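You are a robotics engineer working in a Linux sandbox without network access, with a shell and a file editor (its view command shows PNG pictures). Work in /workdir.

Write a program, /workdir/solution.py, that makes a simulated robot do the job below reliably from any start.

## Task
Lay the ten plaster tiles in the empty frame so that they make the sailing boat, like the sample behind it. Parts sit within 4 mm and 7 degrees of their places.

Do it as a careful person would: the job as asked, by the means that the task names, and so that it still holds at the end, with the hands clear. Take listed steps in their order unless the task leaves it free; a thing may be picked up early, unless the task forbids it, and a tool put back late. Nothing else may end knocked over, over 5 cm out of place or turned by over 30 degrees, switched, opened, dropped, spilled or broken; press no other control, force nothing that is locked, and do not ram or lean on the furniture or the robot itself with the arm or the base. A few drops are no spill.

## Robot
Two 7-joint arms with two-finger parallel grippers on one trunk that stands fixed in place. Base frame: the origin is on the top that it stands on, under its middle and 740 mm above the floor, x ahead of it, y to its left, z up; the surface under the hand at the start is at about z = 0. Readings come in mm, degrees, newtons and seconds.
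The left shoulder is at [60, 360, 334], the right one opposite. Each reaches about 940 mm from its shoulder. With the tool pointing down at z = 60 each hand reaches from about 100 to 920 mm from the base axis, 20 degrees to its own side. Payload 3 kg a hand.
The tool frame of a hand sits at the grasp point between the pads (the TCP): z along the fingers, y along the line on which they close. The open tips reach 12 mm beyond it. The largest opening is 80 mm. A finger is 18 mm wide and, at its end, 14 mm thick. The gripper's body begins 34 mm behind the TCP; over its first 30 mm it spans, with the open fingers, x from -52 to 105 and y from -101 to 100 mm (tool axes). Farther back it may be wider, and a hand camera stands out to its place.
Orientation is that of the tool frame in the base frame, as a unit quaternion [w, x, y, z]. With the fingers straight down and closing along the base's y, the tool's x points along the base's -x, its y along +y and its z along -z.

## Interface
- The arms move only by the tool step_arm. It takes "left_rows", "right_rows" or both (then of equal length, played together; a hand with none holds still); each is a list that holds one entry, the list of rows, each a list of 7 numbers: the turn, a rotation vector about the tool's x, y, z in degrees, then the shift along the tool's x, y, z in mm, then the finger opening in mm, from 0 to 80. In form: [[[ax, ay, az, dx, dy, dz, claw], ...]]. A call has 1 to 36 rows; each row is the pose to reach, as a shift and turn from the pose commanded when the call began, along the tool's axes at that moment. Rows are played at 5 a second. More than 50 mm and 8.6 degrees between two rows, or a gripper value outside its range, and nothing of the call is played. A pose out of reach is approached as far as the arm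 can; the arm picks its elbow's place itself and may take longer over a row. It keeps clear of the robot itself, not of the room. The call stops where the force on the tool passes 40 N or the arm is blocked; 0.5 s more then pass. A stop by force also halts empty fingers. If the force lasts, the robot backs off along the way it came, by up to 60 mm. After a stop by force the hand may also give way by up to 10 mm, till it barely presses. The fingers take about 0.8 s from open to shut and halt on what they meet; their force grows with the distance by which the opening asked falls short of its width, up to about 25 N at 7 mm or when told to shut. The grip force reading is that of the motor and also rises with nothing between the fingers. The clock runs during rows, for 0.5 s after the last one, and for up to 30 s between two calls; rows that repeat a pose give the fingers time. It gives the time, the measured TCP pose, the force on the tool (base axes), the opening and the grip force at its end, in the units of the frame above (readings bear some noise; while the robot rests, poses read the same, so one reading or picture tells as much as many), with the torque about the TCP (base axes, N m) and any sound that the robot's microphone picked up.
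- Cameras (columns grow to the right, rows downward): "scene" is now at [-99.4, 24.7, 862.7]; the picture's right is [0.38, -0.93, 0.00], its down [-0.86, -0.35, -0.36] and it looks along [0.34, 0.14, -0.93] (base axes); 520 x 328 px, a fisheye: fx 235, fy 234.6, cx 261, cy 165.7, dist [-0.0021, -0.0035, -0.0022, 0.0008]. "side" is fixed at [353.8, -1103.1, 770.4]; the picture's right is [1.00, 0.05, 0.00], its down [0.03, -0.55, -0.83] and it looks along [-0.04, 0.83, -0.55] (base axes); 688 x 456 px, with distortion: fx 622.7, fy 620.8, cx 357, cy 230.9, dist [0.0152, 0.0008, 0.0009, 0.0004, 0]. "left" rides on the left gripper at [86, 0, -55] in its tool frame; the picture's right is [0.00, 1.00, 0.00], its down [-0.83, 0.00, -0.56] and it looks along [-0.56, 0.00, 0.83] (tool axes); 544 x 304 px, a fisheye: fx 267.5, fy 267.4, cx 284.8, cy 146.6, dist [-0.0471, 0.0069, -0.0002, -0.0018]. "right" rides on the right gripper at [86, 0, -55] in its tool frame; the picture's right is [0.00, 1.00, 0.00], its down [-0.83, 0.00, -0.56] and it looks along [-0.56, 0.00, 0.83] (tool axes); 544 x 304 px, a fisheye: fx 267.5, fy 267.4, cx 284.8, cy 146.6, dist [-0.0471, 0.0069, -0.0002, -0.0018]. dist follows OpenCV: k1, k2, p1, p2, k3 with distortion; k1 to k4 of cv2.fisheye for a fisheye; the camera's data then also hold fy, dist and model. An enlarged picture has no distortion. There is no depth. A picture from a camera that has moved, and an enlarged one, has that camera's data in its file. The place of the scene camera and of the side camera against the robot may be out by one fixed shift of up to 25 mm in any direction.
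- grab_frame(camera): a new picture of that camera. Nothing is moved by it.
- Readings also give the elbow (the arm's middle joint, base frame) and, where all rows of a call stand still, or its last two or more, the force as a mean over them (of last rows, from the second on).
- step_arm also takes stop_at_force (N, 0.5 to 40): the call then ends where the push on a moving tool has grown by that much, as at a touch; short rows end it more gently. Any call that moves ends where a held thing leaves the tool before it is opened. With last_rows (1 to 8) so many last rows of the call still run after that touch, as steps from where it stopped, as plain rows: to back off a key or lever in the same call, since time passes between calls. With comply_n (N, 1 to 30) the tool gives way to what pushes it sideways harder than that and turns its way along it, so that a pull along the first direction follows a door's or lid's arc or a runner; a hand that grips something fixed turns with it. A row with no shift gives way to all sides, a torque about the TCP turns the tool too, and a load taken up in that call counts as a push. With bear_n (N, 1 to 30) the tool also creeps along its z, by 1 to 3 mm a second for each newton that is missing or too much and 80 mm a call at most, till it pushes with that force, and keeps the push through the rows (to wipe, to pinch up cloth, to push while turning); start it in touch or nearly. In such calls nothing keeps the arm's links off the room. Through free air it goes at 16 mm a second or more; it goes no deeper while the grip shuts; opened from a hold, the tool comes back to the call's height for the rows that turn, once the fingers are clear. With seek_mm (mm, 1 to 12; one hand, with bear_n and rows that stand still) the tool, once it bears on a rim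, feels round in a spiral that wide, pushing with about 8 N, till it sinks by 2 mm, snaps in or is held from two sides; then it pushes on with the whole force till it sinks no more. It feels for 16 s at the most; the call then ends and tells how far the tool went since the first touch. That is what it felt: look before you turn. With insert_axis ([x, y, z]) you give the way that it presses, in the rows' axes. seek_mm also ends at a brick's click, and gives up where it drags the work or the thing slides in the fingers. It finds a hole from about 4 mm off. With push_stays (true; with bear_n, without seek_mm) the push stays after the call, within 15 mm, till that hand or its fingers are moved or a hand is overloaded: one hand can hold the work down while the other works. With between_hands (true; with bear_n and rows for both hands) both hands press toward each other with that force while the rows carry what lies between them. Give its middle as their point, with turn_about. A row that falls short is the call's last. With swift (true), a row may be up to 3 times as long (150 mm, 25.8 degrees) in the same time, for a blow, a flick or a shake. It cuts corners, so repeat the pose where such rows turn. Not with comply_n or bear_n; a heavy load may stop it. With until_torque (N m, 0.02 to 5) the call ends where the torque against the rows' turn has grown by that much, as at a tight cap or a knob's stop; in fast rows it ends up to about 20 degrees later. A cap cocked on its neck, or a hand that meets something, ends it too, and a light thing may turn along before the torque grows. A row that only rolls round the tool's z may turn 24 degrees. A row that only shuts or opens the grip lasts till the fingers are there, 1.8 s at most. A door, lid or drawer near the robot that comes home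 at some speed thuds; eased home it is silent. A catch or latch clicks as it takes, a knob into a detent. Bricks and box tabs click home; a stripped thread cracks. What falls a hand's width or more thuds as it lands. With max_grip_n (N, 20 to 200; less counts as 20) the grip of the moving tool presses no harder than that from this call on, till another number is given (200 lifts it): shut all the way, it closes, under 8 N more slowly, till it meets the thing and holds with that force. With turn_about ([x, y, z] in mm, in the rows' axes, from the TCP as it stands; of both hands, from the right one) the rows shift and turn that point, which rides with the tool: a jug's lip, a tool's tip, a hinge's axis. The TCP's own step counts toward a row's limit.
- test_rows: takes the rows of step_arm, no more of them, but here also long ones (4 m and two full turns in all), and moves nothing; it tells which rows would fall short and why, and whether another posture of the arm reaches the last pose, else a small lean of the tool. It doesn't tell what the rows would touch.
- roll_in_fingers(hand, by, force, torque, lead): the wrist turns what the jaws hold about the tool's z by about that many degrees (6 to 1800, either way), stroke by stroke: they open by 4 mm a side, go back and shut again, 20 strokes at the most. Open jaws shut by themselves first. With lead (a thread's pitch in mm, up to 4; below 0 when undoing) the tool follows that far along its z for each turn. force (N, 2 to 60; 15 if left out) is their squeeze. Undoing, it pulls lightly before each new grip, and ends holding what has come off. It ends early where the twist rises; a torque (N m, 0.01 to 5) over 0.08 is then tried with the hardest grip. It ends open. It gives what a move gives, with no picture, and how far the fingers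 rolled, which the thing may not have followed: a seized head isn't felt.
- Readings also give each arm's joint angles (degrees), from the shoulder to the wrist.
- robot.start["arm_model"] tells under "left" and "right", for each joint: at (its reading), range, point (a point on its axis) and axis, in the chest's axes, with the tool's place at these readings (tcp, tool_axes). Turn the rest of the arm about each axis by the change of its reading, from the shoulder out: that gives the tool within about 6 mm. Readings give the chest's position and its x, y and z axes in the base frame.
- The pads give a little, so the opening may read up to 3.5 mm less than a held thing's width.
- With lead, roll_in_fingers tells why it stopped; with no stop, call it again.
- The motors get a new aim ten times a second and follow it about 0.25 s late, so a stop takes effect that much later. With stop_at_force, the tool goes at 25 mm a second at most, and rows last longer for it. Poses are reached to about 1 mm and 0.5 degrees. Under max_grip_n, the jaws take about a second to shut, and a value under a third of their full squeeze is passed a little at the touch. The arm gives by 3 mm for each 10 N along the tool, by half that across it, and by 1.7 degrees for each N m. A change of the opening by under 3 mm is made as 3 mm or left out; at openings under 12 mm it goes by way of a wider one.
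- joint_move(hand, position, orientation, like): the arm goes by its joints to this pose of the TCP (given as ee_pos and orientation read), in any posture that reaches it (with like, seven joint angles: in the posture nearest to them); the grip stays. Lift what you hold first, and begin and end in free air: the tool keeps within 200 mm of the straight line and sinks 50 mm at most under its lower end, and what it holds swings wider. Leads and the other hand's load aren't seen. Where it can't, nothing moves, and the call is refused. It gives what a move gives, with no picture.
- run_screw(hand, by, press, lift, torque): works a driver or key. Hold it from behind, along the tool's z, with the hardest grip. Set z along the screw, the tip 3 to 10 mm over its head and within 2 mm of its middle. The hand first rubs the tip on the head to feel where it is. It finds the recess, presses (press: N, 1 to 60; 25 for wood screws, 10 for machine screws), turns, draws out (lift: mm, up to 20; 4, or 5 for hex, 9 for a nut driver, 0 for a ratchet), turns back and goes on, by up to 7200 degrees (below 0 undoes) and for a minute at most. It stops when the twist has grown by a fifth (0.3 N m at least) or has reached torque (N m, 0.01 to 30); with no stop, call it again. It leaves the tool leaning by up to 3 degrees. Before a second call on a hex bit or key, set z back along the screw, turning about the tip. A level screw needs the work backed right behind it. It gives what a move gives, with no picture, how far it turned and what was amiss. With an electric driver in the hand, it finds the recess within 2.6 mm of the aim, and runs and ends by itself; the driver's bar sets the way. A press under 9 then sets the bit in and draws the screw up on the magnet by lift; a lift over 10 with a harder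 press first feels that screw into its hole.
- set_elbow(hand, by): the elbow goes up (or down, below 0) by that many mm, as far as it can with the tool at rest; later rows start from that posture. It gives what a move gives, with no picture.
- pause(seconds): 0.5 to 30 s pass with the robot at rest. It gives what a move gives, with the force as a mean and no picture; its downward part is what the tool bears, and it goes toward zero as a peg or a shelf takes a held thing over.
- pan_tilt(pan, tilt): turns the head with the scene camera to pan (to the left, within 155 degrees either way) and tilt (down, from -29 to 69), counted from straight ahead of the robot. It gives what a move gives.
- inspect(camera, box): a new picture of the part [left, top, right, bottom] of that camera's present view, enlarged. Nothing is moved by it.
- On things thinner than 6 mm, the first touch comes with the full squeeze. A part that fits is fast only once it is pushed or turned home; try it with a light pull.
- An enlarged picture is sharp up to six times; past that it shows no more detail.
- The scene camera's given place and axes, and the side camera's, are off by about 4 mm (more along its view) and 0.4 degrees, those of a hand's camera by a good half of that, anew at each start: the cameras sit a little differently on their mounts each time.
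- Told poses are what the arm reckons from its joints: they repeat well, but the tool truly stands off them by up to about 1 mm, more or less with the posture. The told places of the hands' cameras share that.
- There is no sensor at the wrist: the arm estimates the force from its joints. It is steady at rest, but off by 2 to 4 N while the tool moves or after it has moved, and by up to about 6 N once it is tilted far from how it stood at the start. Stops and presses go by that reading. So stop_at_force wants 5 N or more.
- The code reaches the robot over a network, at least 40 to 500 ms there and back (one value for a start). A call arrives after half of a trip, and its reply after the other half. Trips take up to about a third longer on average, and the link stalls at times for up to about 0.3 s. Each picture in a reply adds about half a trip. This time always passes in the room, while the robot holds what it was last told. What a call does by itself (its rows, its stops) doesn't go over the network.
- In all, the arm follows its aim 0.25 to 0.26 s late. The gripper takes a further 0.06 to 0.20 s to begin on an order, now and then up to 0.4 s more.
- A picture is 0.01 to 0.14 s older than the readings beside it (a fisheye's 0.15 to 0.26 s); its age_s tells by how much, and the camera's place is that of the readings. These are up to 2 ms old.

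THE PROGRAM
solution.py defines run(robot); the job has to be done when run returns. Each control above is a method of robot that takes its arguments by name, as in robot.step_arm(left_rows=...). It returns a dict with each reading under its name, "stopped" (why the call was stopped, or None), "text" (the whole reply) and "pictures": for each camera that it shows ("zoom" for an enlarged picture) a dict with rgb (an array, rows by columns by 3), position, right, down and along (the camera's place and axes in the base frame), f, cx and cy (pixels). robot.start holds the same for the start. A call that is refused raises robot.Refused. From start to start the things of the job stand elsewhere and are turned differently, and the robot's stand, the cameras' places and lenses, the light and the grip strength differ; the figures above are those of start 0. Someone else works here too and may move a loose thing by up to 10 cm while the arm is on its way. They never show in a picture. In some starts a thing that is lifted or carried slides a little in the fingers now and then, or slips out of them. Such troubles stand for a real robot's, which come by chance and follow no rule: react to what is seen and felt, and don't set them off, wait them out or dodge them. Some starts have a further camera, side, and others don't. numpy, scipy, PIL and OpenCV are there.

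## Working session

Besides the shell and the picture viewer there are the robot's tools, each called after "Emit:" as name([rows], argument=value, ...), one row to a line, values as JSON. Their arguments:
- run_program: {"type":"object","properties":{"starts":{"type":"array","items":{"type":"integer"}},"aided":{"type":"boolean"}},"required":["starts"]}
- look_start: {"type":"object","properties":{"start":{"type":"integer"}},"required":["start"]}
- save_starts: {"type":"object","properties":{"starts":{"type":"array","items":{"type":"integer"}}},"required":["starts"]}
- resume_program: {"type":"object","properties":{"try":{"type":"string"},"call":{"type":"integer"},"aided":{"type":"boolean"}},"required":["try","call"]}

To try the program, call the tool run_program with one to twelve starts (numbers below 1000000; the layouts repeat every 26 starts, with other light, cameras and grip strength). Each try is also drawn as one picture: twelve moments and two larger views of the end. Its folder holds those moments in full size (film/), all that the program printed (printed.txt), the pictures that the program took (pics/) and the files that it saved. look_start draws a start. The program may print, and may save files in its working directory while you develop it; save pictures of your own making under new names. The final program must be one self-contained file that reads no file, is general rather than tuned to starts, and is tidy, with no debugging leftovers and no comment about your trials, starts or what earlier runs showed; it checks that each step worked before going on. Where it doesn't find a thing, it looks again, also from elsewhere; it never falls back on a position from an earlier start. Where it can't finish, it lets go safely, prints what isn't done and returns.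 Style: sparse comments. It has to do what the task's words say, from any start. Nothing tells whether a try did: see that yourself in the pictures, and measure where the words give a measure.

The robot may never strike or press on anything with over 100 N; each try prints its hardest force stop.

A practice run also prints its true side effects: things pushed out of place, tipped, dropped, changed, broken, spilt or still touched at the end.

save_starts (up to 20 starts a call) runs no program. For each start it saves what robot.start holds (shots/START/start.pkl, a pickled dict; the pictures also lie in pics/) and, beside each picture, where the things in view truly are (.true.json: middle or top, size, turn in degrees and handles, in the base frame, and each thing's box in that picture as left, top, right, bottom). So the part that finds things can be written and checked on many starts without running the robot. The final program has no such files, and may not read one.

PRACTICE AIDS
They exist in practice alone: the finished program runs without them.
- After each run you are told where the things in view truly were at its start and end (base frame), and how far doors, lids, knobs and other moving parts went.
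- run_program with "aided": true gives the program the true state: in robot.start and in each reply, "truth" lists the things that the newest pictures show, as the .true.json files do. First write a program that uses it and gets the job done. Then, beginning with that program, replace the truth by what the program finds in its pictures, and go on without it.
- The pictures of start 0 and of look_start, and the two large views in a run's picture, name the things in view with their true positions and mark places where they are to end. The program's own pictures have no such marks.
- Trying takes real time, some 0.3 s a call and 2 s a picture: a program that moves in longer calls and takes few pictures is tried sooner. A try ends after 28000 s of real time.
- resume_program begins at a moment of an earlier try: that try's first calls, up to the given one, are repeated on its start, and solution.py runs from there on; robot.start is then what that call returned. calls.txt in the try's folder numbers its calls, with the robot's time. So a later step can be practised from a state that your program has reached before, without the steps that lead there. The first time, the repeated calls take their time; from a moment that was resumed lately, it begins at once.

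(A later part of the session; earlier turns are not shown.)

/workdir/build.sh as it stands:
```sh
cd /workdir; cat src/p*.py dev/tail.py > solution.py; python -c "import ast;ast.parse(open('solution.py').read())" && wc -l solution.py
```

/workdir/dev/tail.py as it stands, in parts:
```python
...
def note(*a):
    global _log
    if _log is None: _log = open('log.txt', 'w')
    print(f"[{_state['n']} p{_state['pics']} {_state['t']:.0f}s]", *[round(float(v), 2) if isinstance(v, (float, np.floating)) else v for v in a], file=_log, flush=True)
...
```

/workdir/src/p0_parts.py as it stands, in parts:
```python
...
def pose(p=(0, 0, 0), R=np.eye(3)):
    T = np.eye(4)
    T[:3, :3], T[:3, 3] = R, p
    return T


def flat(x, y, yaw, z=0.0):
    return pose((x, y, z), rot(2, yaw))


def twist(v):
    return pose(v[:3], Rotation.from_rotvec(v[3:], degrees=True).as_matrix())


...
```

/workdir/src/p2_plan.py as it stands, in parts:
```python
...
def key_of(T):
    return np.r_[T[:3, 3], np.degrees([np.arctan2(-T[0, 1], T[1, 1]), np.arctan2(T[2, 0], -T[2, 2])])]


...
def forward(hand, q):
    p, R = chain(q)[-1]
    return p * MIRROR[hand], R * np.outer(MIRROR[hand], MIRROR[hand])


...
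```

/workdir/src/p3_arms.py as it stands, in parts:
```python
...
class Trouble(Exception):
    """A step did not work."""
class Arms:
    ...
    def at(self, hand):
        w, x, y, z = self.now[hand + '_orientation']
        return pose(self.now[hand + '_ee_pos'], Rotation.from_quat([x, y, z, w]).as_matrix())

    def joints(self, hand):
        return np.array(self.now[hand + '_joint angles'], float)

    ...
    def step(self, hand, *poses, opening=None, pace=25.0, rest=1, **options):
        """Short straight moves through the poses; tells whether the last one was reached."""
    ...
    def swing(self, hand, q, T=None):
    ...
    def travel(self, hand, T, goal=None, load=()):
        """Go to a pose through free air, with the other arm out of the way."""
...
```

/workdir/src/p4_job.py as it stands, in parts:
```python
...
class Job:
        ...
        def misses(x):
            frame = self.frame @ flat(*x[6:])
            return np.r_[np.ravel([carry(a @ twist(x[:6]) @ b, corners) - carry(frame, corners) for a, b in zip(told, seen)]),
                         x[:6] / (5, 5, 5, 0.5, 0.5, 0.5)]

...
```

```bash
cd /workdir && cat src/p2_plan.py && cat src/p3_arms.py
```

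```text
# ---------------------------------------------------------------- the arms and their paths

HANDS = ('left', 'right')
OTHER = {'left': 'right', 'right': 'left'}
MIRROR = {'left': np.array([1, -1, 1.0]), 'right': np.ones(3)}
SHOULDER = np.array([60, -360, 334.0])
LINKS = np.array([(0, 0, 0), (0, 0, 0), (82.5, 0, 316), (-82.5, 0, 384), (0, 0, 0), (-88, 0, 0), (0, 0, 207)])
LOWEST, HIGHEST = np.array([-164, -99, -164, 6, -164, -33, -209]), np.array([164, 99, 164, 174, 164, 179, 119])
PARKED = np.array([0, -35, 0, 115, 0, 100, 0.0])
DOWN = pose(R=np.diag([-1.0, 1, -1]))
MARGIN = 12.0

# The arm as balls: link, place on it, radius. Link 7 is the tool.
BALLS = np.array([
    (0, 0, -80, 0, 56), (0, 0, -30, 0, 60), (0, 0, -20, -70, 58), (0, 0, 0, -120, 58), (0, 0, 0, -170, 60),
    (1, 0, 30, 0, 58), (1, 0, 80, 0, 56), (1, 0, 20, 70, 56), (1, 0, 0, 120, 56), (1, 0, 0, 170, 56),
    (2, 0, 0, 216, 58), (2, 30, 20, 270, 55), (2, 82, 60, 316, 53), (2, 82, 20, 316, 54),
    (3, 0, -20, 0, 54), (3, 0, -60, 0, 53), (3, -50, -20, 35, 54), (3, -82, 0, 95, 56),
    (4, 0, 0, -230, 55), (4, 0, 45, -180, 45), (4, 0, 75, -130, 35), (4, 0, 88, -75, 35), (4, 0, 82, 0, 48),
    (4, 0, 30, 0, 48), (5, 0, -5, 0, 48), (5, -44, 0, 0, 48), (5, -88, 0, -35, 46), (5, -88, 0, 15, 46),
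    (7, 0, 0, -137, 46), (7, 0, -58, -122, 30), (7, 0, 55, -110, 26),
    *[(7, 0, y, z, r) for y in (-80, -50, 50, 80) for z, r in ((-88, 28), (-56, 25))],
    (7, 0, -38, -8, 14), (7, 0, 0, -8, 14), (7, 0, 38, -8, 14), (7, 0, 0, -60, 52), (7, 86, 0, -55, 22)], float)
BALL_LINK, BALL_SIZE = BALLS[:, 0].astype(int), BALLS[:, 4]
FIXTURES = [(pose(), rosette(6, 52, 52), 0, 90), (pose((8, 0, 0)), rect(68, 30), 60, 120),
            (pose((12, 0, 0), rot(1, -6.8)), rosette(4, 27, 27), 0, 900),
            *[(flat(60, y, 0), rosette(16, 95, 95), 0, 150) for y in (-360, 360)]]


def tool(x, y, z, yaw, lean=0.0):
    """The tool pointing down; a lean tips it about the line on which the fingers close."""
    return flat(x, y, yaw, z) @ pose(R=rot(1, lean)) @ DOWN


def key_of(T):
    return np.r_[T[:3, 3], np.degrees([np.arctan2(-T[0, 1], T[1, 1]), np.arctan2(T[2, 0], -T[2, 2])])]


def chain(q):
    R, p, links = np.eye(3), np.broadcast_to(SHOULDER, q.shape[:-1] + (3,)), []
    for i in range(7):
        R = R @ rot(1 if i % 2 else 2, q[..., i])
        links.append((p, R))
        p = p + R @ LINKS[i]
    return links + [(p, R)]


def forward(hand, q):
    p, R = chain(q)[-1]
    return p * MIRROR[hand], R * np.outer(MIRROR[hand], MIRROR[hand])


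def balls(hand, q):
    out = np.empty(q.shape[:-1] + (len(BALLS), 3))
    for i, (p, R) in enumerate(chain(q)):
        out[..., BALL_LINK == i, :] = p[..., None, :] + BALLS[BALL_LINK == i, 1:4] @ np.swapaxes(R, -1, -2)
    return out * MIRROR[hand]


def postures(hand, T):
    """Joint angles that reach a pose, for a grid of angles of the last joint."""
    j7 = np.arange(-204, 115, 2.0)
    p, R = T[:3, 3] * MIRROR[hand], T[:3, :3] * np.outer(MIRROR[hand], MIRROR[hand])
    R6 = R @ rot(2, -j7)
    V = p - R @ LINKS[6] - R6 @ LINKS[5] - SHOULDER
    upper, fore = np.linalg.norm(LINKS[2:4], axis=1)
    bend = np.arctan2(np.abs(LINKS[2:4, 0]), LINKS[2:4, 2]).sum()
    with np.errstate(invalid='ignore'):
        j4 = np.degrees(np.arccos(((V * V).sum(1) - upper ** 2 - fore ** 2) / (2 * upper * fore)) + bend)
        V4, V6 = rot(1, -j4) @ LINKS[2] + LINKS[3], np.einsum('nij,ni->nj', R6, V)
        j5 = np.degrees(np.arcsin(-V6[:, 1] / V4[:, 0]))
    j6 = wrap(np.degrees(np.arctan2(V4[:, 0] * np.cos(np.radians(j5)), V4[:, 2]) - np.arctan2(V6[:, 0], V6[:, 2])))
    R3 = R6 @ rot(1, -j6) @ rot(2, -j5) @ rot(1, -j4)
    j1, j3 = np.degrees([np.arctan2(R3[:, 1, 2], R3[:, 0, 2]), np.arctan2(R3[:, 2, 1], -R3[:, 2, 0])])
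    j2 = np.degrees(np.arccos(np.clip(R3[:, 2, 2], -1, 1)))
    q = np.vstack([np.c_[j1, j2, j3, j4, j5, j6, j7], np.c_[wrap(j1 + 180), -j2, wrap(j3 + 180), j4, j5, j6, j7]])
    return q[((q > LOWEST + 4) & (q < HIGHEST - 4)).all(1)]


class Room:
    """What the arms have to keep clear of. They stay over the part of the table that the work takes up."""

    def __init__(self):
        self.limit = np.array([720.0, 510.0])
        self.solids = list(FIXTURES)
        self.low = []

    def distance(self, P):
        return np.min([distance_to(solid, P) for solid in self.solids] + [(self.limit - P[..., :2]).min(-1)], 0)

    def headroom(self, P):
        return np.min([distance_to(solid, P) for solid in self.low if P[:, 2].min() < 75] + [P[:, 2] + 8], 0)


class Planner:
    """Paths for one arm while the other is parked; load holds the corners of what it carries, in tool axes."""

    def __init__(self, room, hand, load=(), other=PARKED):
        self.room, self.hand, self.load = room, hand, np.reshape(load, (-1, 3))
        self.other = balls(OTHER[hand], other)

    def clearance(self, q):
        B, (p, R) = balls(self.hand, q), forward(self.hand, q)
        moving, root, tip = BALL_LINK >= 2, BALL_LINK <= 2, BALL_LINK >= 5
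        P, size = B[:, moving], BALL_SIZE[moving]
        others = (cdist(P.reshape(-1, 3), self.other) - BALL_SIZE).min(1).reshape(P.shape[:2])
        own = np.linalg.norm(B[:, root, None] - B[:, None, tip], axis=-1) - BALL_SIZE[root, None] - BALL_SIZE[tip]
        return np.min([(np.minimum(self.room.distance(P), others) - size).min(1), own.min((1, 2)),
                       (B[..., 2] - BALL_SIZE - 45)[:, BALL_LINK < 7].min(1), self.room.headroom(B[:, -1]) - 13,
                       self.room.distance(p[:, None] + self.load @ np.swapaxes(R, 1, 2)).min(1, initial=999)], 0)

    def options(self, T, margin=MARGIN):
        """Free postures at a pose, and how awkward each is."""
        q = postures(self.hand, T)
        if not len(q):
            return q, np.zeros(0)
        clear, slack = self.clearance(q), np.minimum(q - LOWEST, HIGHEST - q)
        strain = (np.maximum(0, 1 - slack / 20) ** 2).sum(1) * 2 + np.maximum(0, 1 - clear / 60) ** 2 * 3
        strain += (q[:, 4] / 90) ** 2 + (q[:, 2] / 90) ** 2 + np.maximum(0, 1 - q[:, 3] / 60) * 5
        return q[clear > margin], strain[clear > margin]

    def ease(self, T):
        return self.options(T)[1].min(initial=np.inf)

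    def courses(self, a, b):
        """Tool paths between two keys (x, y, z, yaw, lean), the likeliest first."""
        vias = [(a[:3] + b[:3]) / 2, (*a[:2], b[2]), (*b[:2], a[2]),
                *product((230, 310, 390), (-480, -340, -200, -70, 70, 200, 340, 480), {a[2], b[2]})]
        if not len(self.load):
            vias += [(*b[:2], 260), (*a[:2], 260)]
        body = np.vstack([BALLS[BALL_LINK == 7, 1:], np.c_[self.load, np.zeros(len(self.load))]])
        short = wrap(b[3] - a[3])
        for turn in (short, short - np.copysign(360, short)):
            change, found = np.array([turn, b[4] - a[4]]), []
            for via, (first, last) in product(vias, ((0.5, 0.5), (0, 1), (0, 0), (1, 1))):
                ends = np.array([a, *[(*p, *(a[3:] + k * change)) for p, k in ((via, first), (via, last), (b[:3], 1))]])
                counts = np.ceil(np.linalg.norm(np.diff(ends, axis=0) / (25, 25, 25, 10, 6), axis=1)).astype(int)
                keys = np.vstack([a] + [np.linspace(u, v, n + 1)[1:] for u, v, n in zip(ends, ends[1:], counts)])
                radius = np.linalg.norm(keys[:, :2] - (SHOULDER * MIRROR[self.hand])[:2], axis=1)
                found.append((len(keys) + np.maximum(0, 310 - radius).sum() / 15, keys))
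            tried = 0
            for _, keys in sorted(found, key=lambda m: m[0]):
                P = keys[:, None, :3] + body[:, :3] @ DOWN[:3, :3] @ rot(1, -keys[:, 4]) @ rot(2, -keys[:, 3])
                clear = (self.room.distance(P) - body[:, 3]).min(1)
                if clear.min() > min(2 * MARGIN, clear[0] - 1, clear[-1] - 1):
                    tried += 1
                    yield keys
                if tried == 4:
                    break

    def follow(self, keys, start, goal, margin):
        """The cheapest run of postures along a tool path: cost, joint angles."""
        layers = []
        for key in keys:
            layers.append(self.options(tool(*key), margin))
            if not len(layers[-1][0]):
                return np.inf, None
        layers = [layers[0] if start is None else (start[None], np.zeros(1))] + layers
        layers.append(layers[-1] if goal is None else (goal[None], np.zeros(1)))
        q, strain = (np.concatenate(part) for part in zip(*layers))
        bounds = np.cumsum([0] + [len(layer[0]) for layer in layers])
        edges = [(np.full(bounds[1], len(q)), np.arange(bounds[1]), 1 + 100 * strain[:bounds[1]])]
        for lo, mid, hi in zip(bounds, bounds[1:], bounds[2:]):
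            apart = cdist(q[lo:mid], q[lo:hi])
            i, j = np.nonzero(apart < 40)
            edges.append((i + lo, j + lo, 1 + apart[i, j] + apart[i, j] ** 2 / 60 + 4 * strain[j + lo]))
        i, j, weight = (np.concatenate(part) for part in zip(*edges))
        cost, before = dijkstra(csr_matrix((weight, (i, j)), shape=(len(q) + 1,) * 2), indices=len(q), return_predecessors=True)
        cost = cost[bounds[-2]:-1] + 100 * strain[bounds[-2]:]
        path = [bounds[-2] + cost.argmin()]
        while 0 <= before[path[-1]] < len(q):
            path.append(before[path[-1]])
        return cost.min(), q[path[::-1]]

    def direct(self, a, b, margin):
        """Whether the joints may run straight from one posture to another."""
        q = np.linspace(a, b, int(np.abs(b - a).max() / 3) + 3)
        p, R = forward(self.hand, q)
        stray = np.linalg.norm(p - np.linspace(p[0], p[-1], len(p)), axis=1).max()
        rise = p[:, 2] - np.linspace(p[0, 2], p[-1, 2], len(p))
        if len(self.load):
            level = (R[:, 2] @ R[0, 2]).min() > np.cos(np.radians(4)) and -3 < rise.min() and rise.max() < 12
        else:
            level = R[:, 2, 2].max() < -0.75 and p[:, 2].min() > min(p[0, 2], p[-1, 2]) - 8
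        return level and stray < 100 and np.abs(b - a).max() < 130 and self.clearance(q).min() > margin

    def route(self, A, B, start=None, goal=None):
        """Cost and joint waypoints from one tool pose to another; either end's posture may be left free."""
        margin = MARGIN if start is None else min(MARGIN, self.clearance(start[None])[0] - 2)
        best = np.inf, None
        for keys in self.courses(key_of(A), key_of(B)):
            best = min(best, self.follow(keys, start, goal, margin), key=lambda m: m[0])
            if best[0] < 45 * len(keys) + 150:
                break
        cost, q = best
        if cost == np.inf:
            return cost, None
        clear, stops = self.clearance(q), [0]
        while stops[-1] < len(q) - 1:
            i = stops[-1]
            stops.append(next(j for j in range(len(q) - 1, i, -1) if j == i + 1 or
                              self.direct(q[i], q[j], min(35, clear[i:j + 1].min() - 3))))
        return cost, q[stops]


# ---------------------------------------------------------------- grips

TIP, PAD, FINGER = 12.0, 9.0, 14.0
LIFT = 48.0


class Grip:
    """A way to hold a tile by its relief: the tool's pose on the tile, the width held and how unsteady it is."""

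    def __init__(self, tile, yaw, lean=0.0):
        self.yaw = yaw
        rim = along_outline(tile.relief, 0.3, 0)[0]

        def jaws(turn):
            x, y = (rim @ rot(2, yaw + turn)[:2, :2]).T
            y = y[np.abs(x) < PAD - 1]
            return y.min(), y.max()

        low, high = jaws(0)
        self.width = high - low
        height = SLAB + 0.6 + TIP * np.cos(np.radians(lean)) + PAD * np.sin(np.radians(abs(lean)))
        self.T = flat(0, 0, yaw) @ tool(lean / 10, (low + high) / 2, height, 0, lean)
        self.load = carry(np.linalg.inv(self.T), at_height(tile.outline, 0))
        one, two = (np.ptp(jaws(turn)) - self.width for turn in (-7, 7))
        self.holds = min(one, two) > -0.05 or abs(one - two) < 0.1
        self.flaw = min(1.2, max(0, 0.3 - min(one, two)) * 2) + self.width / 30 + abs(lean) / 15 + (not self.holds)

    def fingers(self, T, spare):
        """The ground that both fingers cover when they stand off the relief by spare."""
        return hull(carry(T @ self.T, at_height(rect(PAD, self.width / 2 + spare + FINGER), 0))[:, :2])


@lru_cache
def firm_grips(tile):
    kept = []
    for grip in sorted((Grip(tile, yaw) for yaw in range(0, 180, 3)), key=lambda grip: grip.flaw):
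        if grip.holds and all(abs(wrap(2 * (grip.yaw - other.yaw))) > 50 for other in kept):
            kept.append(grip)
    return kept + [Grip(tile, grip.yaw + 180) for grip in kept]


@lru_cache
def fetching_grips(tile):
    """Also slanted and leaning grips, for a tile that lies in a tight place."""
    yaws = {grip.yaw + off for grip in firm_grips(tile) for off in (0, -15, 15, -28, 28)[:1 + 24 // len(firm_grips(tile))]}
    return sorted((Grip(tile, yaw, lean) for yaw in yaws for lean in (0, -12, 12, -22, 22, -30, 30, -35)),
                  key=lambda grip: grip.flaw)


# ---------------------------------------------------------------- the robot

class Trouble(Exception):
    """A step did not work."""


class Arms:
    """The robot's readings, moves and pictures."""

    def __init__(self, robot):
        self.robot, self.now, self.room = robot, robot.start, Room()
        self.aim = {hand: self.at(hand) for hand in HANDS}
        self.opening = dict.fromkeys(HANDS, 80.0)
        self.fix = {camera: np.eye(4) for camera in (*HANDS, 'scene')}
        self.lens = {camera: self.picture(camera) for camera in HANDS}
        self.mount = {hand: np.linalg.inv(self.at(hand)) @ self.lens[hand].told for hand in HANDS}

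    def at(self, hand):
        w, x, y, z = self.now[hand + '_orientation']
        return pose(self.now[hand + '_ee_pos'], Rotation.from_quat([x, y, z, w]).as_matrix())

    def joints(self, hand):
        return np.array(self.now[hand + '_joint angles'], float)

    def gap(self, hand):
        return self.now[hand + '_finger_gap']

    def planner(self, hand, load=()):
        return Planner(self.room, hand, load, self.joints(OTHER[hand]))

    def step(self, hand, *poses, opening=None, pace=25.0, rest=1, **options):
        """Short straight moves through the poses; tells whether the last one was reached."""
        if opening is not None:
            self.opening[hand] = float(np.clip(opening, 0, 80))
        ends = [np.zeros(6)] + [untwist(np.linalg.inv(self.aim[hand]) @ T) for T in poses]
        rows = []
        for a, b in zip(ends, ends[1:]):
            count = max(np.linalg.norm((b - a)[:3]) / pace, np.linalg.norm((b - a)[3:]) / 6, 1)
            rows += list(np.linspace(a, b, int(np.ceil(count)) + 1)[1:])
        rows = [[*map(float, np.roll(row, 3)), self.opening[hand]] for row in rows + ends[-1:] * rest]
        if len(rows) > 36:
            raise Trouble('too far for a short move')
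        self.now = self.robot.step_arm(**{hand + '_rows': [rows]}, **options)
        self.aim[hand] = self.aim[hand] @ twist(ends[-1])
        short = untwist(np.linalg.inv(self.aim[hand]) @ self.at(hand))
        reached = not self.now['stopped'] and np.linalg.norm(short[:3]) < 2.5 and np.linalg.norm(short[3:]) < 1.5
        if not reached:
            self.aim[hand] = self.at(hand)
        return reached

    def jaws(self, hand, opening):
        self.step(hand, opening=opening, rest=3)

    def rise(self, hand, z, **options):
        return self.step(hand, raised(self.aim[hand], max(0, z - self.aim[hand][2, 3])), **options)

    def swing(self, hand, q, T=None):
        T = pose(*forward(hand, q)) if T is None else T
        x, y, z, w = map(float, Rotation.from_matrix(T[:3, :3]).as_quat())
        try:
            self.now = self.robot.joint_move(hand=hand, position=T[:3, 3].tolist(), orientation=[w, x, y, z], like=q.tolist())
        except self.robot.Refused as refusal:
            raise Trouble(f'move refused: {refusal}')
        self.aim[hand] = self.at(hand) if self.now['stopped'] else T
        if self.now['stopped']:
            raise Trouble(f'move stopped: {self.now["stopped"]}')

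    def travel(self, hand, T, goal=None, load=()):
        """Go to a pose through free air, with the other arm out of the way."""
        self.park(OTHER[hand])
        _, stops = self.planner(hand, load).route(self.at(hand), T, self.joints(hand), goal)
        if stops is None:
            raise Trouble('no free way')
        for q in stops[1:]:
            self.swing(hand, q)

    def park(self, hand):
        if np.abs(self.joints(hand) - PARKED).max() < 6:
            return
        planner = self.planner(hand)
        if planner.direct(self.joints(hand), PARKED, 40):
            return self.swing(hand, PARKED)
        _, stops = planner.route(self.at(hand), pose(*forward(hand, PARKED)), self.joints(hand), PARKED)
        if stops is None:
            raise Trouble('no free way to the side')
        for q in stops[1:]:
            self.swing(hand, q)

    def fingers(self, hand):
        """The fingers and the gripper's body, as things that hide the view."""
        T, g = self.at(hand) @ ACROSS, self.gap(hand) / 2
        finger = np.array([(g - 1.5, -36), (g + 28, -36), (g + 16, 13), (g - 1.5, 13)])
        return [(T, finger, -11, 11), (T, finger[::-1] * (-1, 1), -11, 11), (T, rect(104, 33) - (0, 66), -27, 27)]

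    def picture(self, camera):
        return View(self.robot.grab_frame(camera=camera)['pictures'][camera], self.fix[camera])

    def close_up(self, camera, points):
        """An enlarged picture of the part of the view that holds the points."""
        lens = self.lens[camera]
        if camera in HANDS:
            lens.T = self.at(camera) @ self.mount[camera]
        uv, size = lens.project(points), np.array(lens.rgb.shape[1::-1])
        low = np.clip(uv.min(0), 0, size - 60)
        high = np.clip(uv.max(0), low + 60, size)
        reply = self.robot.inspect(camera=camera, box=[int(v) for v in (*low, *high)])
        return View(reply['pictures']['zoom'], self.fix[camera])


def around(T, radius):
    return np.vstack([at_height(rosette(6, radius, radius) + T[:2, 3], T[2, 3] + z) for z in (0, RELIEF)])
```

```bash
cd /workdir && cat src/p4_job.py && cat dev/tail.py && cat dev/util.py && cat mont.py
```

```text
# ---------------------------------------------------------------- the job

ON_TABLE = (3, 3, 0.4, 0.1, 0.1, 5)
ORDER = [TILES[i] for i in (5, 2, 0, 1, 3, 7, 6, 4, 9, 8)]


def offset(A, B):
    """Distance and angle between two poses."""
    v = untwist(np.linalg.inv(A) @ B)
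    return np.linalg.norm(v[:3]), np.linalg.norm(v[3:])


def best_fit(view, thing, guesses, spread, reaches, blind=()):
    """The guess whose colours and edges agree best with the picture: quality, pose."""
    best = 0.0, None
    for score, T in sorted(guesses, key=lambda m: -m[0])[:6]:
        if score ** 0.5 > best[0]:
            T, share, _ = fit([view], thing, T, spread, reaches, blind)
            best = max(best, (score ** 0.5 * share, T), key=lambda m: m[0])
    return best


class Job:
    def __init__(self, robot):
        self.robot, self.arms = robot, Arms(robot)
        self.room = self.arms.room
        self.frame = self.sample = self.hand = self.held = None
        self.loose, self.laid = {}, {}
        self.calibrated, self.failed = set(), Counter()

    # What stands where.

    def places(self):
        return {**self.loose, **{tile: self.frame @ T for tile, T in self.laid.items()}}

    def blind(self, hand=None, but=None, near=None):
        solids = [Sample.solid(self.sample)] + (self.arms.fingers(hand) if hand else [])
        return solids + [solid for tile, T in self.places().items() for solid in tile.solids(T)
                         if tile is not but and near is not None and np.linalg.norm(T[:2, 3] - near[:2, 3]) < 130]

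    def update_room(self, but=None):
        self.room.solids = FIXTURES + [Sample.solid(self.sample)]
        self.room.low = [(self.frame, FRAME_OUT, 0, FLOOR + RELIEF)]
        self.room.low += [(T, tile.outline, 0, RELIEF) for tile, T in self.loose.items() if tile is not but]

    def scene_views(self):
        for hand in HANDS:
            self.arms.park(hand)
        self.robot.pan_tilt(pan=0, tilt=68)
        self.robot.pause(seconds=0.5)
        self.arms.lens['scene'] = self.arms.picture('scene')
        return [self.arms.close_up('scene', at_height(rect(340, 270) + (370, y), 0)) for y in (-280, 70, 420)]

    def find_sample(self, views):
        guesses = [m for view in views for m in Chart(view, (300, -400), (950, 550), 2.5).sample_guesses()]
        score, self.sample = max(guesses, key=lambda m: m[0], default=(0, None))
        if score < 0.05:
            raise Trouble('the sample is not in sight')

    def find_frame(self, views, blind):
        found = [best_fit(view, Frame, Chart(view, (40, -400), (620, 500), 2.5, blind).frame_guesses(),
                          (8, 8, 15, 0.3, 0.3, 4), (8, 4, 2), blind) for view in views]
        quality, T = max(found, key=lambda m: m[0])
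        if quality < 0.35:
            raise Trouble('the frame is not in sight')
        upright = yaw_of(self.sample if self.frame is None else self.frame)
        return flat(*T[:2, 3], upright + wrap(2 * (yaw_of(T) - upright)) / 2, T[2, 3])

    def find_tiles(self, views, tiles, blind):
        """Note where the pictures show these tiles; a place goes to the tile that fits it best."""
        found = []
        for view in views:
            chart = Chart(view, (30, -620), (660, 720), 1.5, blind)
            found += [(*best_fit(view, tile, chart.tile_guesses(tile), ON_TABLE, (4, 2, 1.5), blind), tile) for tile in tiles]
        for quality, T, tile in sorted(found, key=lambda m: -m[0]):
            free = quality > 0.45 and all(offset(T, other)[0] > 22 for other in self.places().values())
            if free and tile not in self.loose:
                self.loose[tile] = T

    def missing(self):
        return [tile for tile in TILES if tile not in self.places()]

    def search(self, views=None):
        """Look for the tiles whose places aren't known: from the head, then with each hand from above."""
        self.find_tiles(views or self.scene_views(), self.missing(), self.blind())
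        for turn, hand in product((10, -25, 40), HANDS):
            if self.missing():
                self.arms.park(OTHER[hand])
                self.arms.park(hand)
                self.arms.swing(hand, np.array([turn / 3, -25, 0, 125, 0, 122, turn], float))
                self.arms.jaws(hand, 80)
                views = [self.arms.close_up(hand, around(flat(*np.array([270, -y]) * MIRROR[hand][:2], 0), 250)) for y in (400, 150)]
                self.find_tiles(views, self.missing(), self.blind(hand))
                self.arms.swing(hand, PARKED)

    def survey(self):
        for hand in HANDS:
            self.arms.rise(hand, 380)
            self.arms.swing(hand, PARKED)
        views = self.scene_views()
        self.find_sample(views)
        seen = self.find_frame(views, self.blind())
        self.frame = raised(seen, -seen[2, 3])
        self.update_room()
        for hand in HANDS:
            self.calibrate(hand)
        shift = pose(self.frame[:3, 3] - seen[:3, 3])
        for view in views:
            view.T = shift @ view.T
        self.arms.fix['scene'] = np.linalg.inv(views[0].told) @ views[0].T
        self.find_sample(views)
        self.search(views)
        self.room.limit = np.array([self.sample[0, 3] + 150, max([510] + [T[1, 3] + 150 for T in self.loose.values()])])

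    def over_frame(self, hand):
        """Easy poses from which the hand camera shows the frame, from different sides."""
        planner, found = Planner(self.room, hand), []
        for yaw in range(0, 360, 30):
            options = [flat(*self.frame[:2, 3], yaw) @ tool(ahead, 0, z, 0) for ahead, z in product((-35, 0), (130, 170))]
            found.append(min(((planner.ease(T), yaw, T) for T in options), key=lambda m: m[0]))
        chosen = []
        for ease, yaw, T in sorted(found, key=lambda m: m[0]):
            if ease < np.inf and all(abs(wrap(yaw - other)) > 80 for other, _ in chosen):
                chosen.append((yaw, T))
        return [T for _, T in chosen]

    def calibrate(self, hand):
        """Find how the hand camera really sits, from views of the frame."""
        told, seen = [], []
        for T in self.over_frame(hand)[:3]:
            self.arms.travel(hand, T)
            self.arms.step(hand, opening=80)
            view, blind = self.arms.close_up(hand, around(self.frame, 150)), self.blind(hand)
            guesses = Chart(view, self.frame[:2, 3] - 190, self.frame[:2, 3] + 190, 2.0, blind).match(
                Frame, self.frame[:2, 3], yaw_of(self.frame), 36, 8)
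            quality, T = best_fit(view, Frame, guesses, (5, 5, 4, 0.7, 0.7, 3), (6, 3, 1.5, 0.8), blind)
            if quality > 0.4:
                told.append(view.told)
                seen.append(np.linalg.inv(view.T) @ T)
                self.frame = flat(*T[:2, 3], yaw_of(T))
        if len(seen) < 2:
            raise Trouble(f'the {hand} camera does not show the frame')
        corners = at_height(FRAME_OUT, RIM)

        def misses(x):
            frame = self.frame @ flat(*x[6:])
            return np.r_[np.ravel([carry(a @ twist(x[:6]) @ b, corners) - carry(frame, corners) for a, b in zip(told, seen)]),
                         x[:6] / (5, 5, 5, 0.5, 0.5, 0.5)]

        x = least_squares(misses, np.zeros(9), loss='soft_l1').x
        self.arms.fix[hand], self.frame = twist(x[:6]), self.frame @ flat(*x[6:])
        note('calibrated', hand, x, np.abs(misses(x)).max(), len(seen))

    # Choosing how to move a tile.

    def stances(self, tile, T, grips):
        """The hands and grips that can take a tile at this pose or set it down there, each with its awkwardness."""
        found = {}
        for hand, grip in product(HANDS, grips):
            planner = Planner(self.room, hand, grip.load)
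            strain = planner.ease(T @ grip.T)
            if strain < np.inf:
                strain += planner.ease(self.hover(T) @ grip.T)
            if strain < np.inf:
                found[hand, grip] = strain / 2 + grip.flaw + 2 * self.failed[tile, hand, grip]
        return found

    @staticmethod
    def hover(T):
        return flat(*T[:2, 3], yaw_of(T), max(LIFT, T[2, 3] + 30))

    def crowding(self, tile, grip, T):
        """How far the fingers stay from the reliefs of the other tiles."""
        fingers = grip.fingers(T, 2.5)
        return min((gap_between(fingers, carry(at, at_height(other.knob, 0))[:, :2])
                    for other, at in self.places().items() if other is not tile), default=99)

    def carries(self, tile, offers, tries=8):
        """The best of the offers (awkwardness, hand, grip, target) for which there is a way."""
        found = []
        for strain, hand, grip, target in sorted(offers, key=lambda m: m[0])[:tries]:
            A, B = self.hover(self.loose[tile]) @ grip.T, self.hover(target) @ grip.T
            cost, stops = Planner(self.room, hand, grip.load).route(A, B)
            if stops is not None:
                found.append((strain + cost / 200 + 0.7 * (hand != self.hand), hand, grip, stops[0], target))
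            if len(found) == 2:
                break
        return min(found, key=lambda m: m[0])[1:] if found else None

    def ways_home(self, tile, T):
        home = self.frame @ tile.home
        grips = {grip: self.crowding(tile, grip, home) for grip in firm_grips(tile)}
        place = self.stances(tile, home, [grip for grip in grips if grips[grip] > -1])
        pick = self.stances(tile, T, {grip for _, grip in place})
        return [(pick[hand, grip] + place[hand, grip] - grip.flaw + max(0, 2.5 - grips[grip]), hand, grip, home)
                for hand, grip in place if (hand, grip) in pick]

    def free_spots(self, tile):
        others = [carry(T, at_height(other.outline, 0))[:, :2] for other, T in self.loose.items() if other is not tile]
        others.append(carry(self.frame, at_height(FRAME_OUT, 0))[:, :2])
        spots = np.array(list(product(range(190, 471, 35), range(-315, 316, 35))), float)
        spots = spots[np.min([outside(poly, spots) for poly in others], 0) > max(tile.size, 45) + 12]
        spots = spots[self.room.distance(at_height(spots, 60)) > 110]
        return spots[np.argsort(np.linalg.norm(spots - self.loose[tile][:2, 3], axis=1) + 0.8 * np.abs(spots[:, 1]))]

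    def plan(self, tile):
        """Hand, grip, posture and target for the tile's next move, and whether that move takes it home."""
        self.update_room(tile)
        T = self.loose[tile]
        way = self.carries(tile, self.ways_home(tile, T))
        if way:
            return (*way, True)
        pick = self.stances(tile, T, firm_grips(tile)) or self.stances(tile, T, fetching_grips(tile))
        pick = sorted(pick.items(), key=lambda m: m[1])[:4]
        for xy in self.free_spots(tile)[:24:2] if pick else ():
            offers = []
            for turn in (0, 45, -45, 90, -90):
                spot = flat(*xy, yaw_of(T) + turn)
                onward = min((m[0] for m in self.ways_home(tile, spot)), default=np.inf)
                offers += [(strain + onward + Planner(self.room, hand, grip.load).ease(spot @ grip.T) + abs(turn) / 90, hand, grip, spot)
                           for (hand, grip), strain in pick if onward < np.inf]
            way = self.carries(tile, [m for m in offers if m[0] < np.inf], 4)
            if way:
                return (*way, False)
        raise Trouble('no way to take it')

    # Moving a tile.

    def look_at(self, hand, tile):
        """Find a loose tile again from close by."""
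        T = self.loose[tile]
        view, blind = self.arms.close_up(hand, around(T, tile.size + 40)), self.blind(hand)
        chart = Chart(view, T[:2, 3] - 130, T[:2, 3] + 130, 1.0, blind)
        guesses = chart.match(tile, T[:2, 3], yaw_of(T), 12, 20, T[2, 3]) + chart.tile_guesses(tile, T[2, 3])
        quality, seen = best_fit(view, tile, guesses, ON_TABLE, (3, 1.5, 0.8), blind)
        note('look', tile.name, quality, None if seen is None else untwist(np.linalg.inv(T) @ seen))
        if quality < 0.35:
            del self.loose[tile]
            raise Trouble('it is no longer there')
        self.loose[tile] = flat(*seen[:2, 3], yaw_of(seen), T[2, 3])
        return offset(T, self.loose[tile])

    def pick(self, hand, tile, grip):
        arms, G = self.arms, self.loose[tile] @ grip.T
        if not arms.step(hand, raised(G, LIFT - 8), raised(G, 15), opening=grip.width + 22):
            raise Trouble('the hand did not get to it')
        arms.step(hand, G, pace=5, stop_at_force=8)
        if offset(G, arms.at(hand))[0] > 3:
            raise Trouble('the fingers met something')
        arms.jaws(hand, 0)
        note('grip', arms.gap(hand), grip.width, untwist(np.linalg.inv(G) @ arms.at(hand)), arms.now[hand + '_contact_force'])
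        self.held = np.linalg.inv(arms.at(hand)) @ self.loose[tile]
        self.width = arms.gap(hand)
        if not grip.width - 7 < self.width < grip.width + 5:
            raise Trouble('the fingers did not close on its relief')
        arms.step(hand, raised(self.hover(self.loose[tile]), 1) @ np.linalg.inv(self.held), pace=15)
        self.check_grip(hand)
        del self.loose[tile]

    def check_grip(self, hand):
        if self.arms.gap(hand) < self.width - 6:
            self.held = None
            raise Trouble('it slipped out')

    def sight(self, hand, tile, with_frame, first):
        """Measure how the tile sits in the fingers, and the frame in the same pictures."""
        arms = self.arms
        self.check_grip(hand)
        T = arms.at(hand) @ self.held
        views = [arms.close_up(hand, around(T, tile.size + (25 if first else 8)))]
        reaches = (4, 2, 1, 0.7) if first else (1.5, 0.8, 0.6)
        seen, share, doubt = fit(views, tile, T, (3, 3, 0.6, 2, 2, 5), reaches, arms.fingers(hand))
        note('held', share, untwist(np.linalg.inv(T) @ seen), doubt)
        if share < 0.5:
            raise Trouble('it is not seen in the fingers')
        self.held = np.linalg.inv(arms.at(hand)) @ seen
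        if with_frame:
            blind = self.blind(hand, near=self.frame) + tile.solids(seen)
            F, share, doubt = fit(views + [arms.picture(hand)], Frame, self.frame, (2, 2, 0.5, 0.15, 0.15, 1), reaches, blind)
            note('frame', share, untwist(np.linalg.inv(self.frame) @ F), doubt)
            if share < 0.4:
                raise Trouble('the frame is not where it was')
            self.frame = F

    def release(self, hand):
        arms = self.arms
        arms.jaws(hand, self.width + 6)
        self.held = None
        arms.step(hand, raised(arms.aim[hand], 14), pace=7, rest=0)
        arms.rise(hand, 85, opening=80)

    def set_down(self, hand, tile, spot):
        arms = self.arms
        self.sight(hand, tile, False, True)
        G = spot @ np.linalg.inv(self.held)
        arms.step(hand, raised(G, LIFT - 5), raised(G, 6))
        arms.step(hand, raised(G, -0.3), pace=4, stop_at_force=8)
        self.loose[tile] = spot
        self.release(hand)

    def insert(self, hand, tile):
        arms = self.arms

        def above(z):
            return raised(self.frame @ tile.home, z) @ np.linalg.inv(self.held)

        self.sight(hand, tile, True, True)
        for _ in range(3):
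            arms.step(hand, above(30), above(17), pace=12, rest=2)
            self.sight(hand, tile, True, False)
            note('before', untwist(np.linalg.inv(above(17)) @ arms.at(hand)))
            arms.step(hand, above(16), above(-0.7), pace=4, stop_at_force=9)
            depth = (np.linalg.inv(self.frame @ tile.home) @ arms.at(hand) @ self.held)[2, 3]
            note('down', depth, untwist(np.linalg.inv(above(0)) @ arms.at(hand)), arms.now['stopped'], arms.now[hand + '_contact_force'])
            if depth < 2:
                self.laid[tile] = tile.home
                return self.release(hand)
            arms.step(hand, above(30))
        raise Trouble('it does not go in')

    def verify(self, hand, tile):
        arms, home = self.arms, self.frame @ tile.home
        view = arms.close_up(hand, around(self.frame, 140))
        self.frame, share, _ = fit([view], Frame, self.frame, (2, 2, 0.5, 0.15, 0.15, 1), (2, 1, 0.7), self.blind(hand, near=home))
        T, agree, _ = fit([view], tile, self.frame @ tile.home, (2, 2, 0.5, 0.5, 0.5, 3), (2, 1, 0.7), self.blind(hand, tile, home))
        self.laid[tile] = np.linalg.inv(self.frame) @ T
        note('verify', share, agree, untwist(np.linalg.inv(tile.home) @ self.laid[tile]))

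    def lay(self, tile):
        arms = self.arms
        for _ in range(5):
            hand, grip, posture, target, home = self.plan(tile)
            note('plan', tile.name, hand, grip.yaw, key_of(grip.T)[4], posture, home, target[:2, 3])
            self.hand = hand
            arms.travel(hand, self.hover(self.loose[tile]) @ grip.T, posture)
            arms.step(hand, opening=80, rest=1)
            shift, turn = self.look_at(hand, tile)
            if shift > 6 or turn > 6:
                continue
            self.pick(hand, tile, grip)
            arms.travel(hand, self.hover(target) @ np.linalg.inv(self.held), load=grip.load)
            if home:
                self.insert(hand, tile)
                return self.verify(hand, tile)
            self.set_down(hand, tile, target)

    def run(self):
        self.survey()
        note('survey', [tile.name for tile in self.missing()])
        for tile in ORDER:
            self.lay(tile)
        for hand in HANDS:
            self.arms.park(hand)


def run(robot):
    Job(robot).run()


import time as _time, traceback as _tb
np.set_printoptions(precision=2, suppress=True, linewidth=220)
_log = None
_state = {'n': 0, 'pics': 0, 't': 0}
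def note(*a):
    global _log
    if _log is None: _log = open('log.txt', 'w')
    print(f"[{_state['n']} p{_state['pics']} {_state['t']:.0f}s]", *[round(float(v), 2) if isinstance(v, (float, np.floating)) else v for v in a], file=_log, flush=True)
class _Spy:
    def __init__(s, r): s._r = r; s.start = r.start; s.Refused = r.Refused
    def __getattr__(s, name):
        def call(**k):
            _state['n'] += 1
            try: r = getattr(s._r, name)(**k)
            except s.Refused as e:
                note('REFUSED', name, e); raise
            _state['pics'] += len(r.get('pictures') or {}); _state['t'] = r.get('time', _state['t'])
            if r.get('stopped'): note('STOPPED', name, r['stopped'])
            if 'sound' in r or 'thud' in r['text']: note('SOUND', r.get('sound'), r['text'][-200:])
            if name == 'joint_move':
                d = np.abs(np.array(r[k['hand'] + '_joint angles']) - k['like']).max()
                if d > 6: note('posture off', np.array(r[k['hand'] + '_joint angles']), np.array(k['like']))
            return r
        return call
_run = run
def run(robot):
    try: _run(_Spy(robot))
    except Exception:
        note(_tb.format_exc()); print(_tb.format_exc()[-600:])
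import glob,json,pickle,sys,time
import numpy as np, cv2
sys.path.insert(0,'/workdir')
from mont import mont
np.set_printoptions(precision=2,suppress=True,linewidth=200)
def load(*parts):
    g={}
    exec(compile(''.join(open(f).read() for f in sorted(glob.glob('/workdir/src/p*.py')) if not parts or f.split('/')[-1][1] in parts),'SRC','exec'),g); return g
KEY=['sea85','sea95','wave45','wave44','hull108','sky56','sky88','sky73','sail60','sail47']
def truth(s):
    T={}
    for f in glob.glob(f'/workdir/shots/{s%26}/pics/*.true.json'):
        for t in json.load(open(f))['things']: T[t['name'].split()[0]+str(int(t['size'][0]))]=t
    return T
def tile_pose(g,i,t):
    tile=g['TILES'][i]; o=g['grown'](g['grown'](tile.outline,-1.5),0); c=(o.min(0)+o.max(0))/2
    return g['flat'](*t['centre'][:2],t['yaw'])@g['pose']((*-c,0))
def draw(g,view,items,z=2):
    im=cv2.resize(np.uint8(view.rgb)[:,:,::-1],None,fx=z,fy=z,interpolation=cv2.INTER_CUBIC)
    for thing,T in items:
        for poly,h in thing.rims:
            for p in view.project(g['carry'](T,g['at_height'](g['along_outline'](poly,4,0)[0],h-.55))):
                if np.abs(p).max()<3000: cv2.circle(im,tuple(int(round(v)) for v in (p+.5)*z-.5),1,(0,255,0),-1)
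    return im
def pic(g,run,n,fix=None):
    f=glob.glob(f'/workdir/runs/{run}*/pics/{n:03d}_*.png')[0] if isinstance(n,int) else n
    d=json.load(open(f[:-4]+'.json')); d['rgb']=cv2.imread(f)[:,:,::-1]
    return g['View'](d) if fix is None else g['View'](d,fix)
import sys,cv2,numpy as np
def mont(files,cols,size,out='/workdir/v.png'):
    ims=[]
    for f in files:
        im=cv2.imread(f) if isinstance(f,str) else f
        s=size/max(im.shape[:2]); im=cv2.resize(im,None,fx=s,fy=s,interpolation=cv2.INTER_AREA)
        o=np.zeros((size,size,3),np.uint8); o[:im.shape[0],:im.shape[1]]=im[:size,:size]
        if isinstance(f,str): cv2.putText(o,f.split('/')[-1][:-4],(3,12),0,.4,(0,255,0),1)
        ims.append(o)
    while len(ims)%cols: ims.append(np.zeros_like(ims[0]))
    cv2.imwrite(out,np.vstack([np.hstack(ims[i:i+cols]) for i in range(0,len(ims),cols)]))
if __name__=='__main__': mont(sys.argv[3:],int(sys.argv[1]),int(sys.argv[2]))
```

```bash
cd /workdir && ls runs && cat runs/013_start13/log.txt | cut -c1-400 && cat runs/013_start13/calls.txt | tail -20 | cut -c1-250
```

```text
002_start1
004_start0
005_start0
006_start0
007_start13
008_start13
009_start1
009_start22
009_start3
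009_start7
009_start9
010_start1
011_start1
012_start13
013_start13
014_start13
015_start13
[25 p9 36s] calibrated left [ 0.2  -0.44 -0.78 -0.06 -0.15 -0.1  -0.79 -0.01  0.04] 0.92 3
[38 p12 58s] calibrated right [ 2.8   0.53  1.82 -0.07  0.06 -0.02  3.26  1.25  0.06] 3.17 3
[38 p12 58s] survey []
[38 p12 58s] plan small-cloud sky tile left 180 0.0 [ 39.18  57.9   45.97  87.65 -47.65  55.49 -72.  ] True [277.23 170.26]
[44 p13 74s] look small-cloud sky tile 0.8 [-3.51  1.61  0.15 -0.    0.01 -0.25]
[47 p13 79s] grip 15.0 16.21 [ 0.06 -0.48  0.1  -0.02  0.23 -0.24] [0.8, -0.2, 1.6]
[50 p13 83s] REFUSED joint_move it found no way there; nothing moved
[50 p13 83s] Traceback (most recent call last):
  File "solution.py", line 797, in swing
    self.now = self.robot.joint_move(hand=hand, position=T[:3, 3].tolist(), orientation=[w, x, y, z], like=q.tolist())
               ~~~~~~~~~~~~~~~~~~~~~^^^^^^^^^^^^^^^^^^^^^^^^^^^^^^^^^^^^^^^^^^^^^^^^^^^^^^^^^^^^^^^^^^^^^^^^^^^^^^^^^^
  File "solution.py", line 1222, in call
    try: r = getattr(s._r, name)(**k)
             ~~~~~~~~~~~~~~~~~~~^^^^^
           ~~~~~~~~~~~~^^
Refused: it found no way there; nothing moved

During handling of the above exception, another exception occurred:

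Traceback (most recent call last):
  File "solution.py", line 1235, in run
    try: _run(_Spy(robot))
         ~~~~^^^^^^^^^^^^^
  File "solution.py", line 1206, in run
    Job(robot).run()
    ~~~~~~~~~~~~~~^^
  File "solution.py", line 1200, in run
    self.lay(tile)
    ~~~~~~~~^^^^^^
  File "solution.py", line 1190, in lay
    arms.travel(hand, self.hover(target) @ np.linalg.inv(self.held), load=grip.load)
    ~~~~~~~~~~~^^^^^^^^^^^^^^^^^^^^^^^^^^^^^^^^^^^^^^^^^^^^^^^^^^^^^^^^^^^^^^^^^^^^^
  File "solution.py", line 811, in travel
    self.swing(hand, q)
    ~~~~~~~~~~^^^^^^^^^
  File "solution.py", line 799, in swing
    raise Trouble(f'move refused: {refusal}')
<run_path>.Trouble: move refused: it found no way there; nothing moved

30 45.4 s step_arm
31 45.6 s inspect
32 48.6 s joint_move
33 49.5 s step_arm
34 49.7 s inspect
35 53.7 s joint_move
36 56.9 s joint_move
37 57.7 s step_arm
38 57.9 s inspect
39 66.0 s joint_move
40 68.0 s joint_move
41 70.7 s joint_move
42 73.4 s joint_move
43 74.3 s step_arm
44 74.5 s inspect
45 75.9 s step_arm
46 77.6 s step_arm
47 79.3 s step_arm
48 81.0 s step_arm
49 83.2 s joint_move
```

View /workdir/start0/pics/000_side.png

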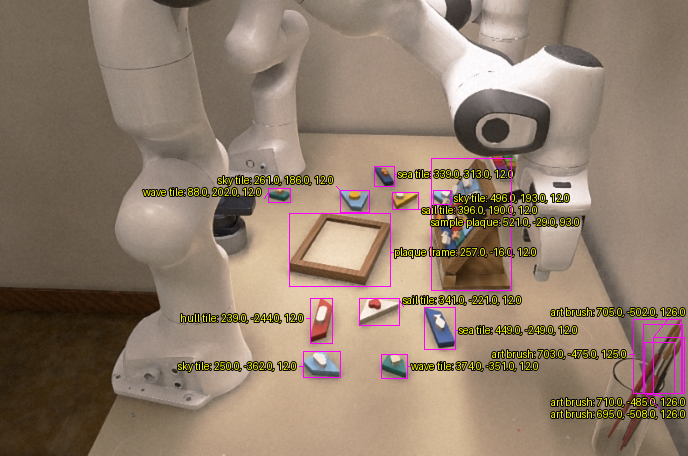

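```bash
cd /workdir && python - <<'E'
import re
s=open('src/p3_arms.py').read()
a=s.index("    def swing(self"); b=s.index("    def travel(self")
s=s[:a]+'''    def swing(self, hand, q):
        """Move by the joints; a move that the robot finds no way for is made in parts."""
        T, start = pose(*forward(hand, q)), self.joints(hand)
        x, y, z, w = map(float, Rotation.from_matrix(T[:3, :3]).as_quat())
        try:
            self.now = self.robot.joint_move(hand=hand, position=T[:3, 3].tolist(), orientation=[w, x, y, z], like=q.tolist())
        except self.robot.Refused:
            note('refused leg', hand, start, q, key_of(self.at(hand)), key_of(T))
            if np.abs(q - start).max() > 20:
                self.swing(hand, (start + q) / 2)
                return self.swing(hand, q)
            if not self.step(hand, T):
                raise Trouble('the arm does not get there')
            return
        self.aim[hand] = self.at(hand) if self.now['stopped'] else T
        if self.now['stopped']:
            raise Trouble(f'the arm was stopped: {self.now["stopped"]}')

'''+s[b:]
open('src/p3_arms.py','w').write(s)
s=open('src/p4_job.py').read()
s=s.replace("""        self.arms.fix[hand], self.frame = twist(x[:6]), self.frame @ flat(*x[6:])
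        note('calibrated', hand, x, np.abs(misses(x)).max(), len(seen))
""","""        note('calibrated', hand, x, np.abs(misses(x)[:-6]).max(), len(seen))
        self.arms.fix[hand], self.frame = twist(x[:6]), self.frame @ flat(*x[6:])
""")
open('src/p4_job.py','w').write(s)
E
sh build.sh
```

```text
1244 solution.py
```

Emit:
run_program(starts=[0])

```text
start 0: the program ran to its end; ended at 111 s after 85 calls; force stops 0; side effects: bt wave l is still touched; picture: runs/016_start0/film.png
truly, at the start (base frame, mm): plaque frame middle [257.0, -16.0, 12.0], turned -104.0 degrees; sea tile middle [339.0, 313.0, 12.0], turned 108.0 degrees; sea tile middle [449.0, -249.0, 12.0], turned -77.0 degrees; wave tile middle [374.0, -351.0, 12.0], turned -26.0 degrees; wave tile middle [88.0, 202.0, 12.0], turned -25.0 degrees; hull tile middle [239.0, -244.0, 12.0], turned 85.0 degrees; sail tile middle [341.0, -221.0, 12.0], turned 167.0 degrees; sail tile middle [396.0, 190.0, 12.0], turned -76.0 degrees; sky tile middle [250.0, -362.0, 12.0], turned -50.0 degrees; sky tile middle [496.0, 193.0, 12.0], turned -51.0 degrees; sky tile middle [261.0, 186.0, 12.0], turned -12.0 degrees; art brush middle [703.0, -475.0, 125.0], turned 5.0 degrees; art brush middle [710.0, -485.0, 126.0], turned 8.0 degrees; art brush middle [695.0, -508.0, 126.0], turned -72.0 degrees; art brush middle [705.0, -502.0, 126.0], turned -41.0 degrees; sample plaque middle [521.0, -29.0, 93.0], turned -86.0 degrees
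truly, at the end (base frame, mm): plaque frame middle [257.0, -16.0, 12.0], turned -104.0 degrees; sea tile middle [339.0, 313.0, 12.0], turned 108.0 degrees; sea tile middle [449.0, -249.0, 12.0], turned -77.0 degrees; wave tile middle [249.0, 53.0, 54.0], turned -103.0 degrees; wave tile middle [88.0, 202.0, 12.0], turned -25.0 degrees; hull tile middle [239.0, -244.0, 12.0], turned 85.0 degrees; sail tile middle [341.0, -221.0, 12.0], turned 167.0 degrees; sail tile middle [396.0, 190.0, 12.0], turned -76.0 degrees; sky tile middle [280.0, 36.0, 26.0], turned -104.0 degrees; sky tile middle [496.0, 193.0, 12.0], turned -51.0 degrees; sky tile middle [261.0, 186.0, 12.0], turned -12.0 degrees; sample plaque middle [521.0, -29.0, 93.0], turned -86.0 degrees
Traceback (most recent call last):
  File "solution.py", line 1242, in run
    try: _run(_Spy(robot))
         ~~~~^^^^^^^^^^^^^
  File "solution.py", line 1213, in run
    Job(robot).run()
    ~~~~~~~~~~~~~~^^
  File "solution.py", line 1207, in run
    self.lay(tile)
    ~~~~~~~~^^^^^^
  File "solution.py", line 1199, in lay
    self.insert(hand, tile)
    ~~~~~~~~~~~^^^^^^^^^^^^
  File "solution.py", line 1175, in insert
    raise Trouble('it does not go in')
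<run_path>.Trouble: it does not go in
```

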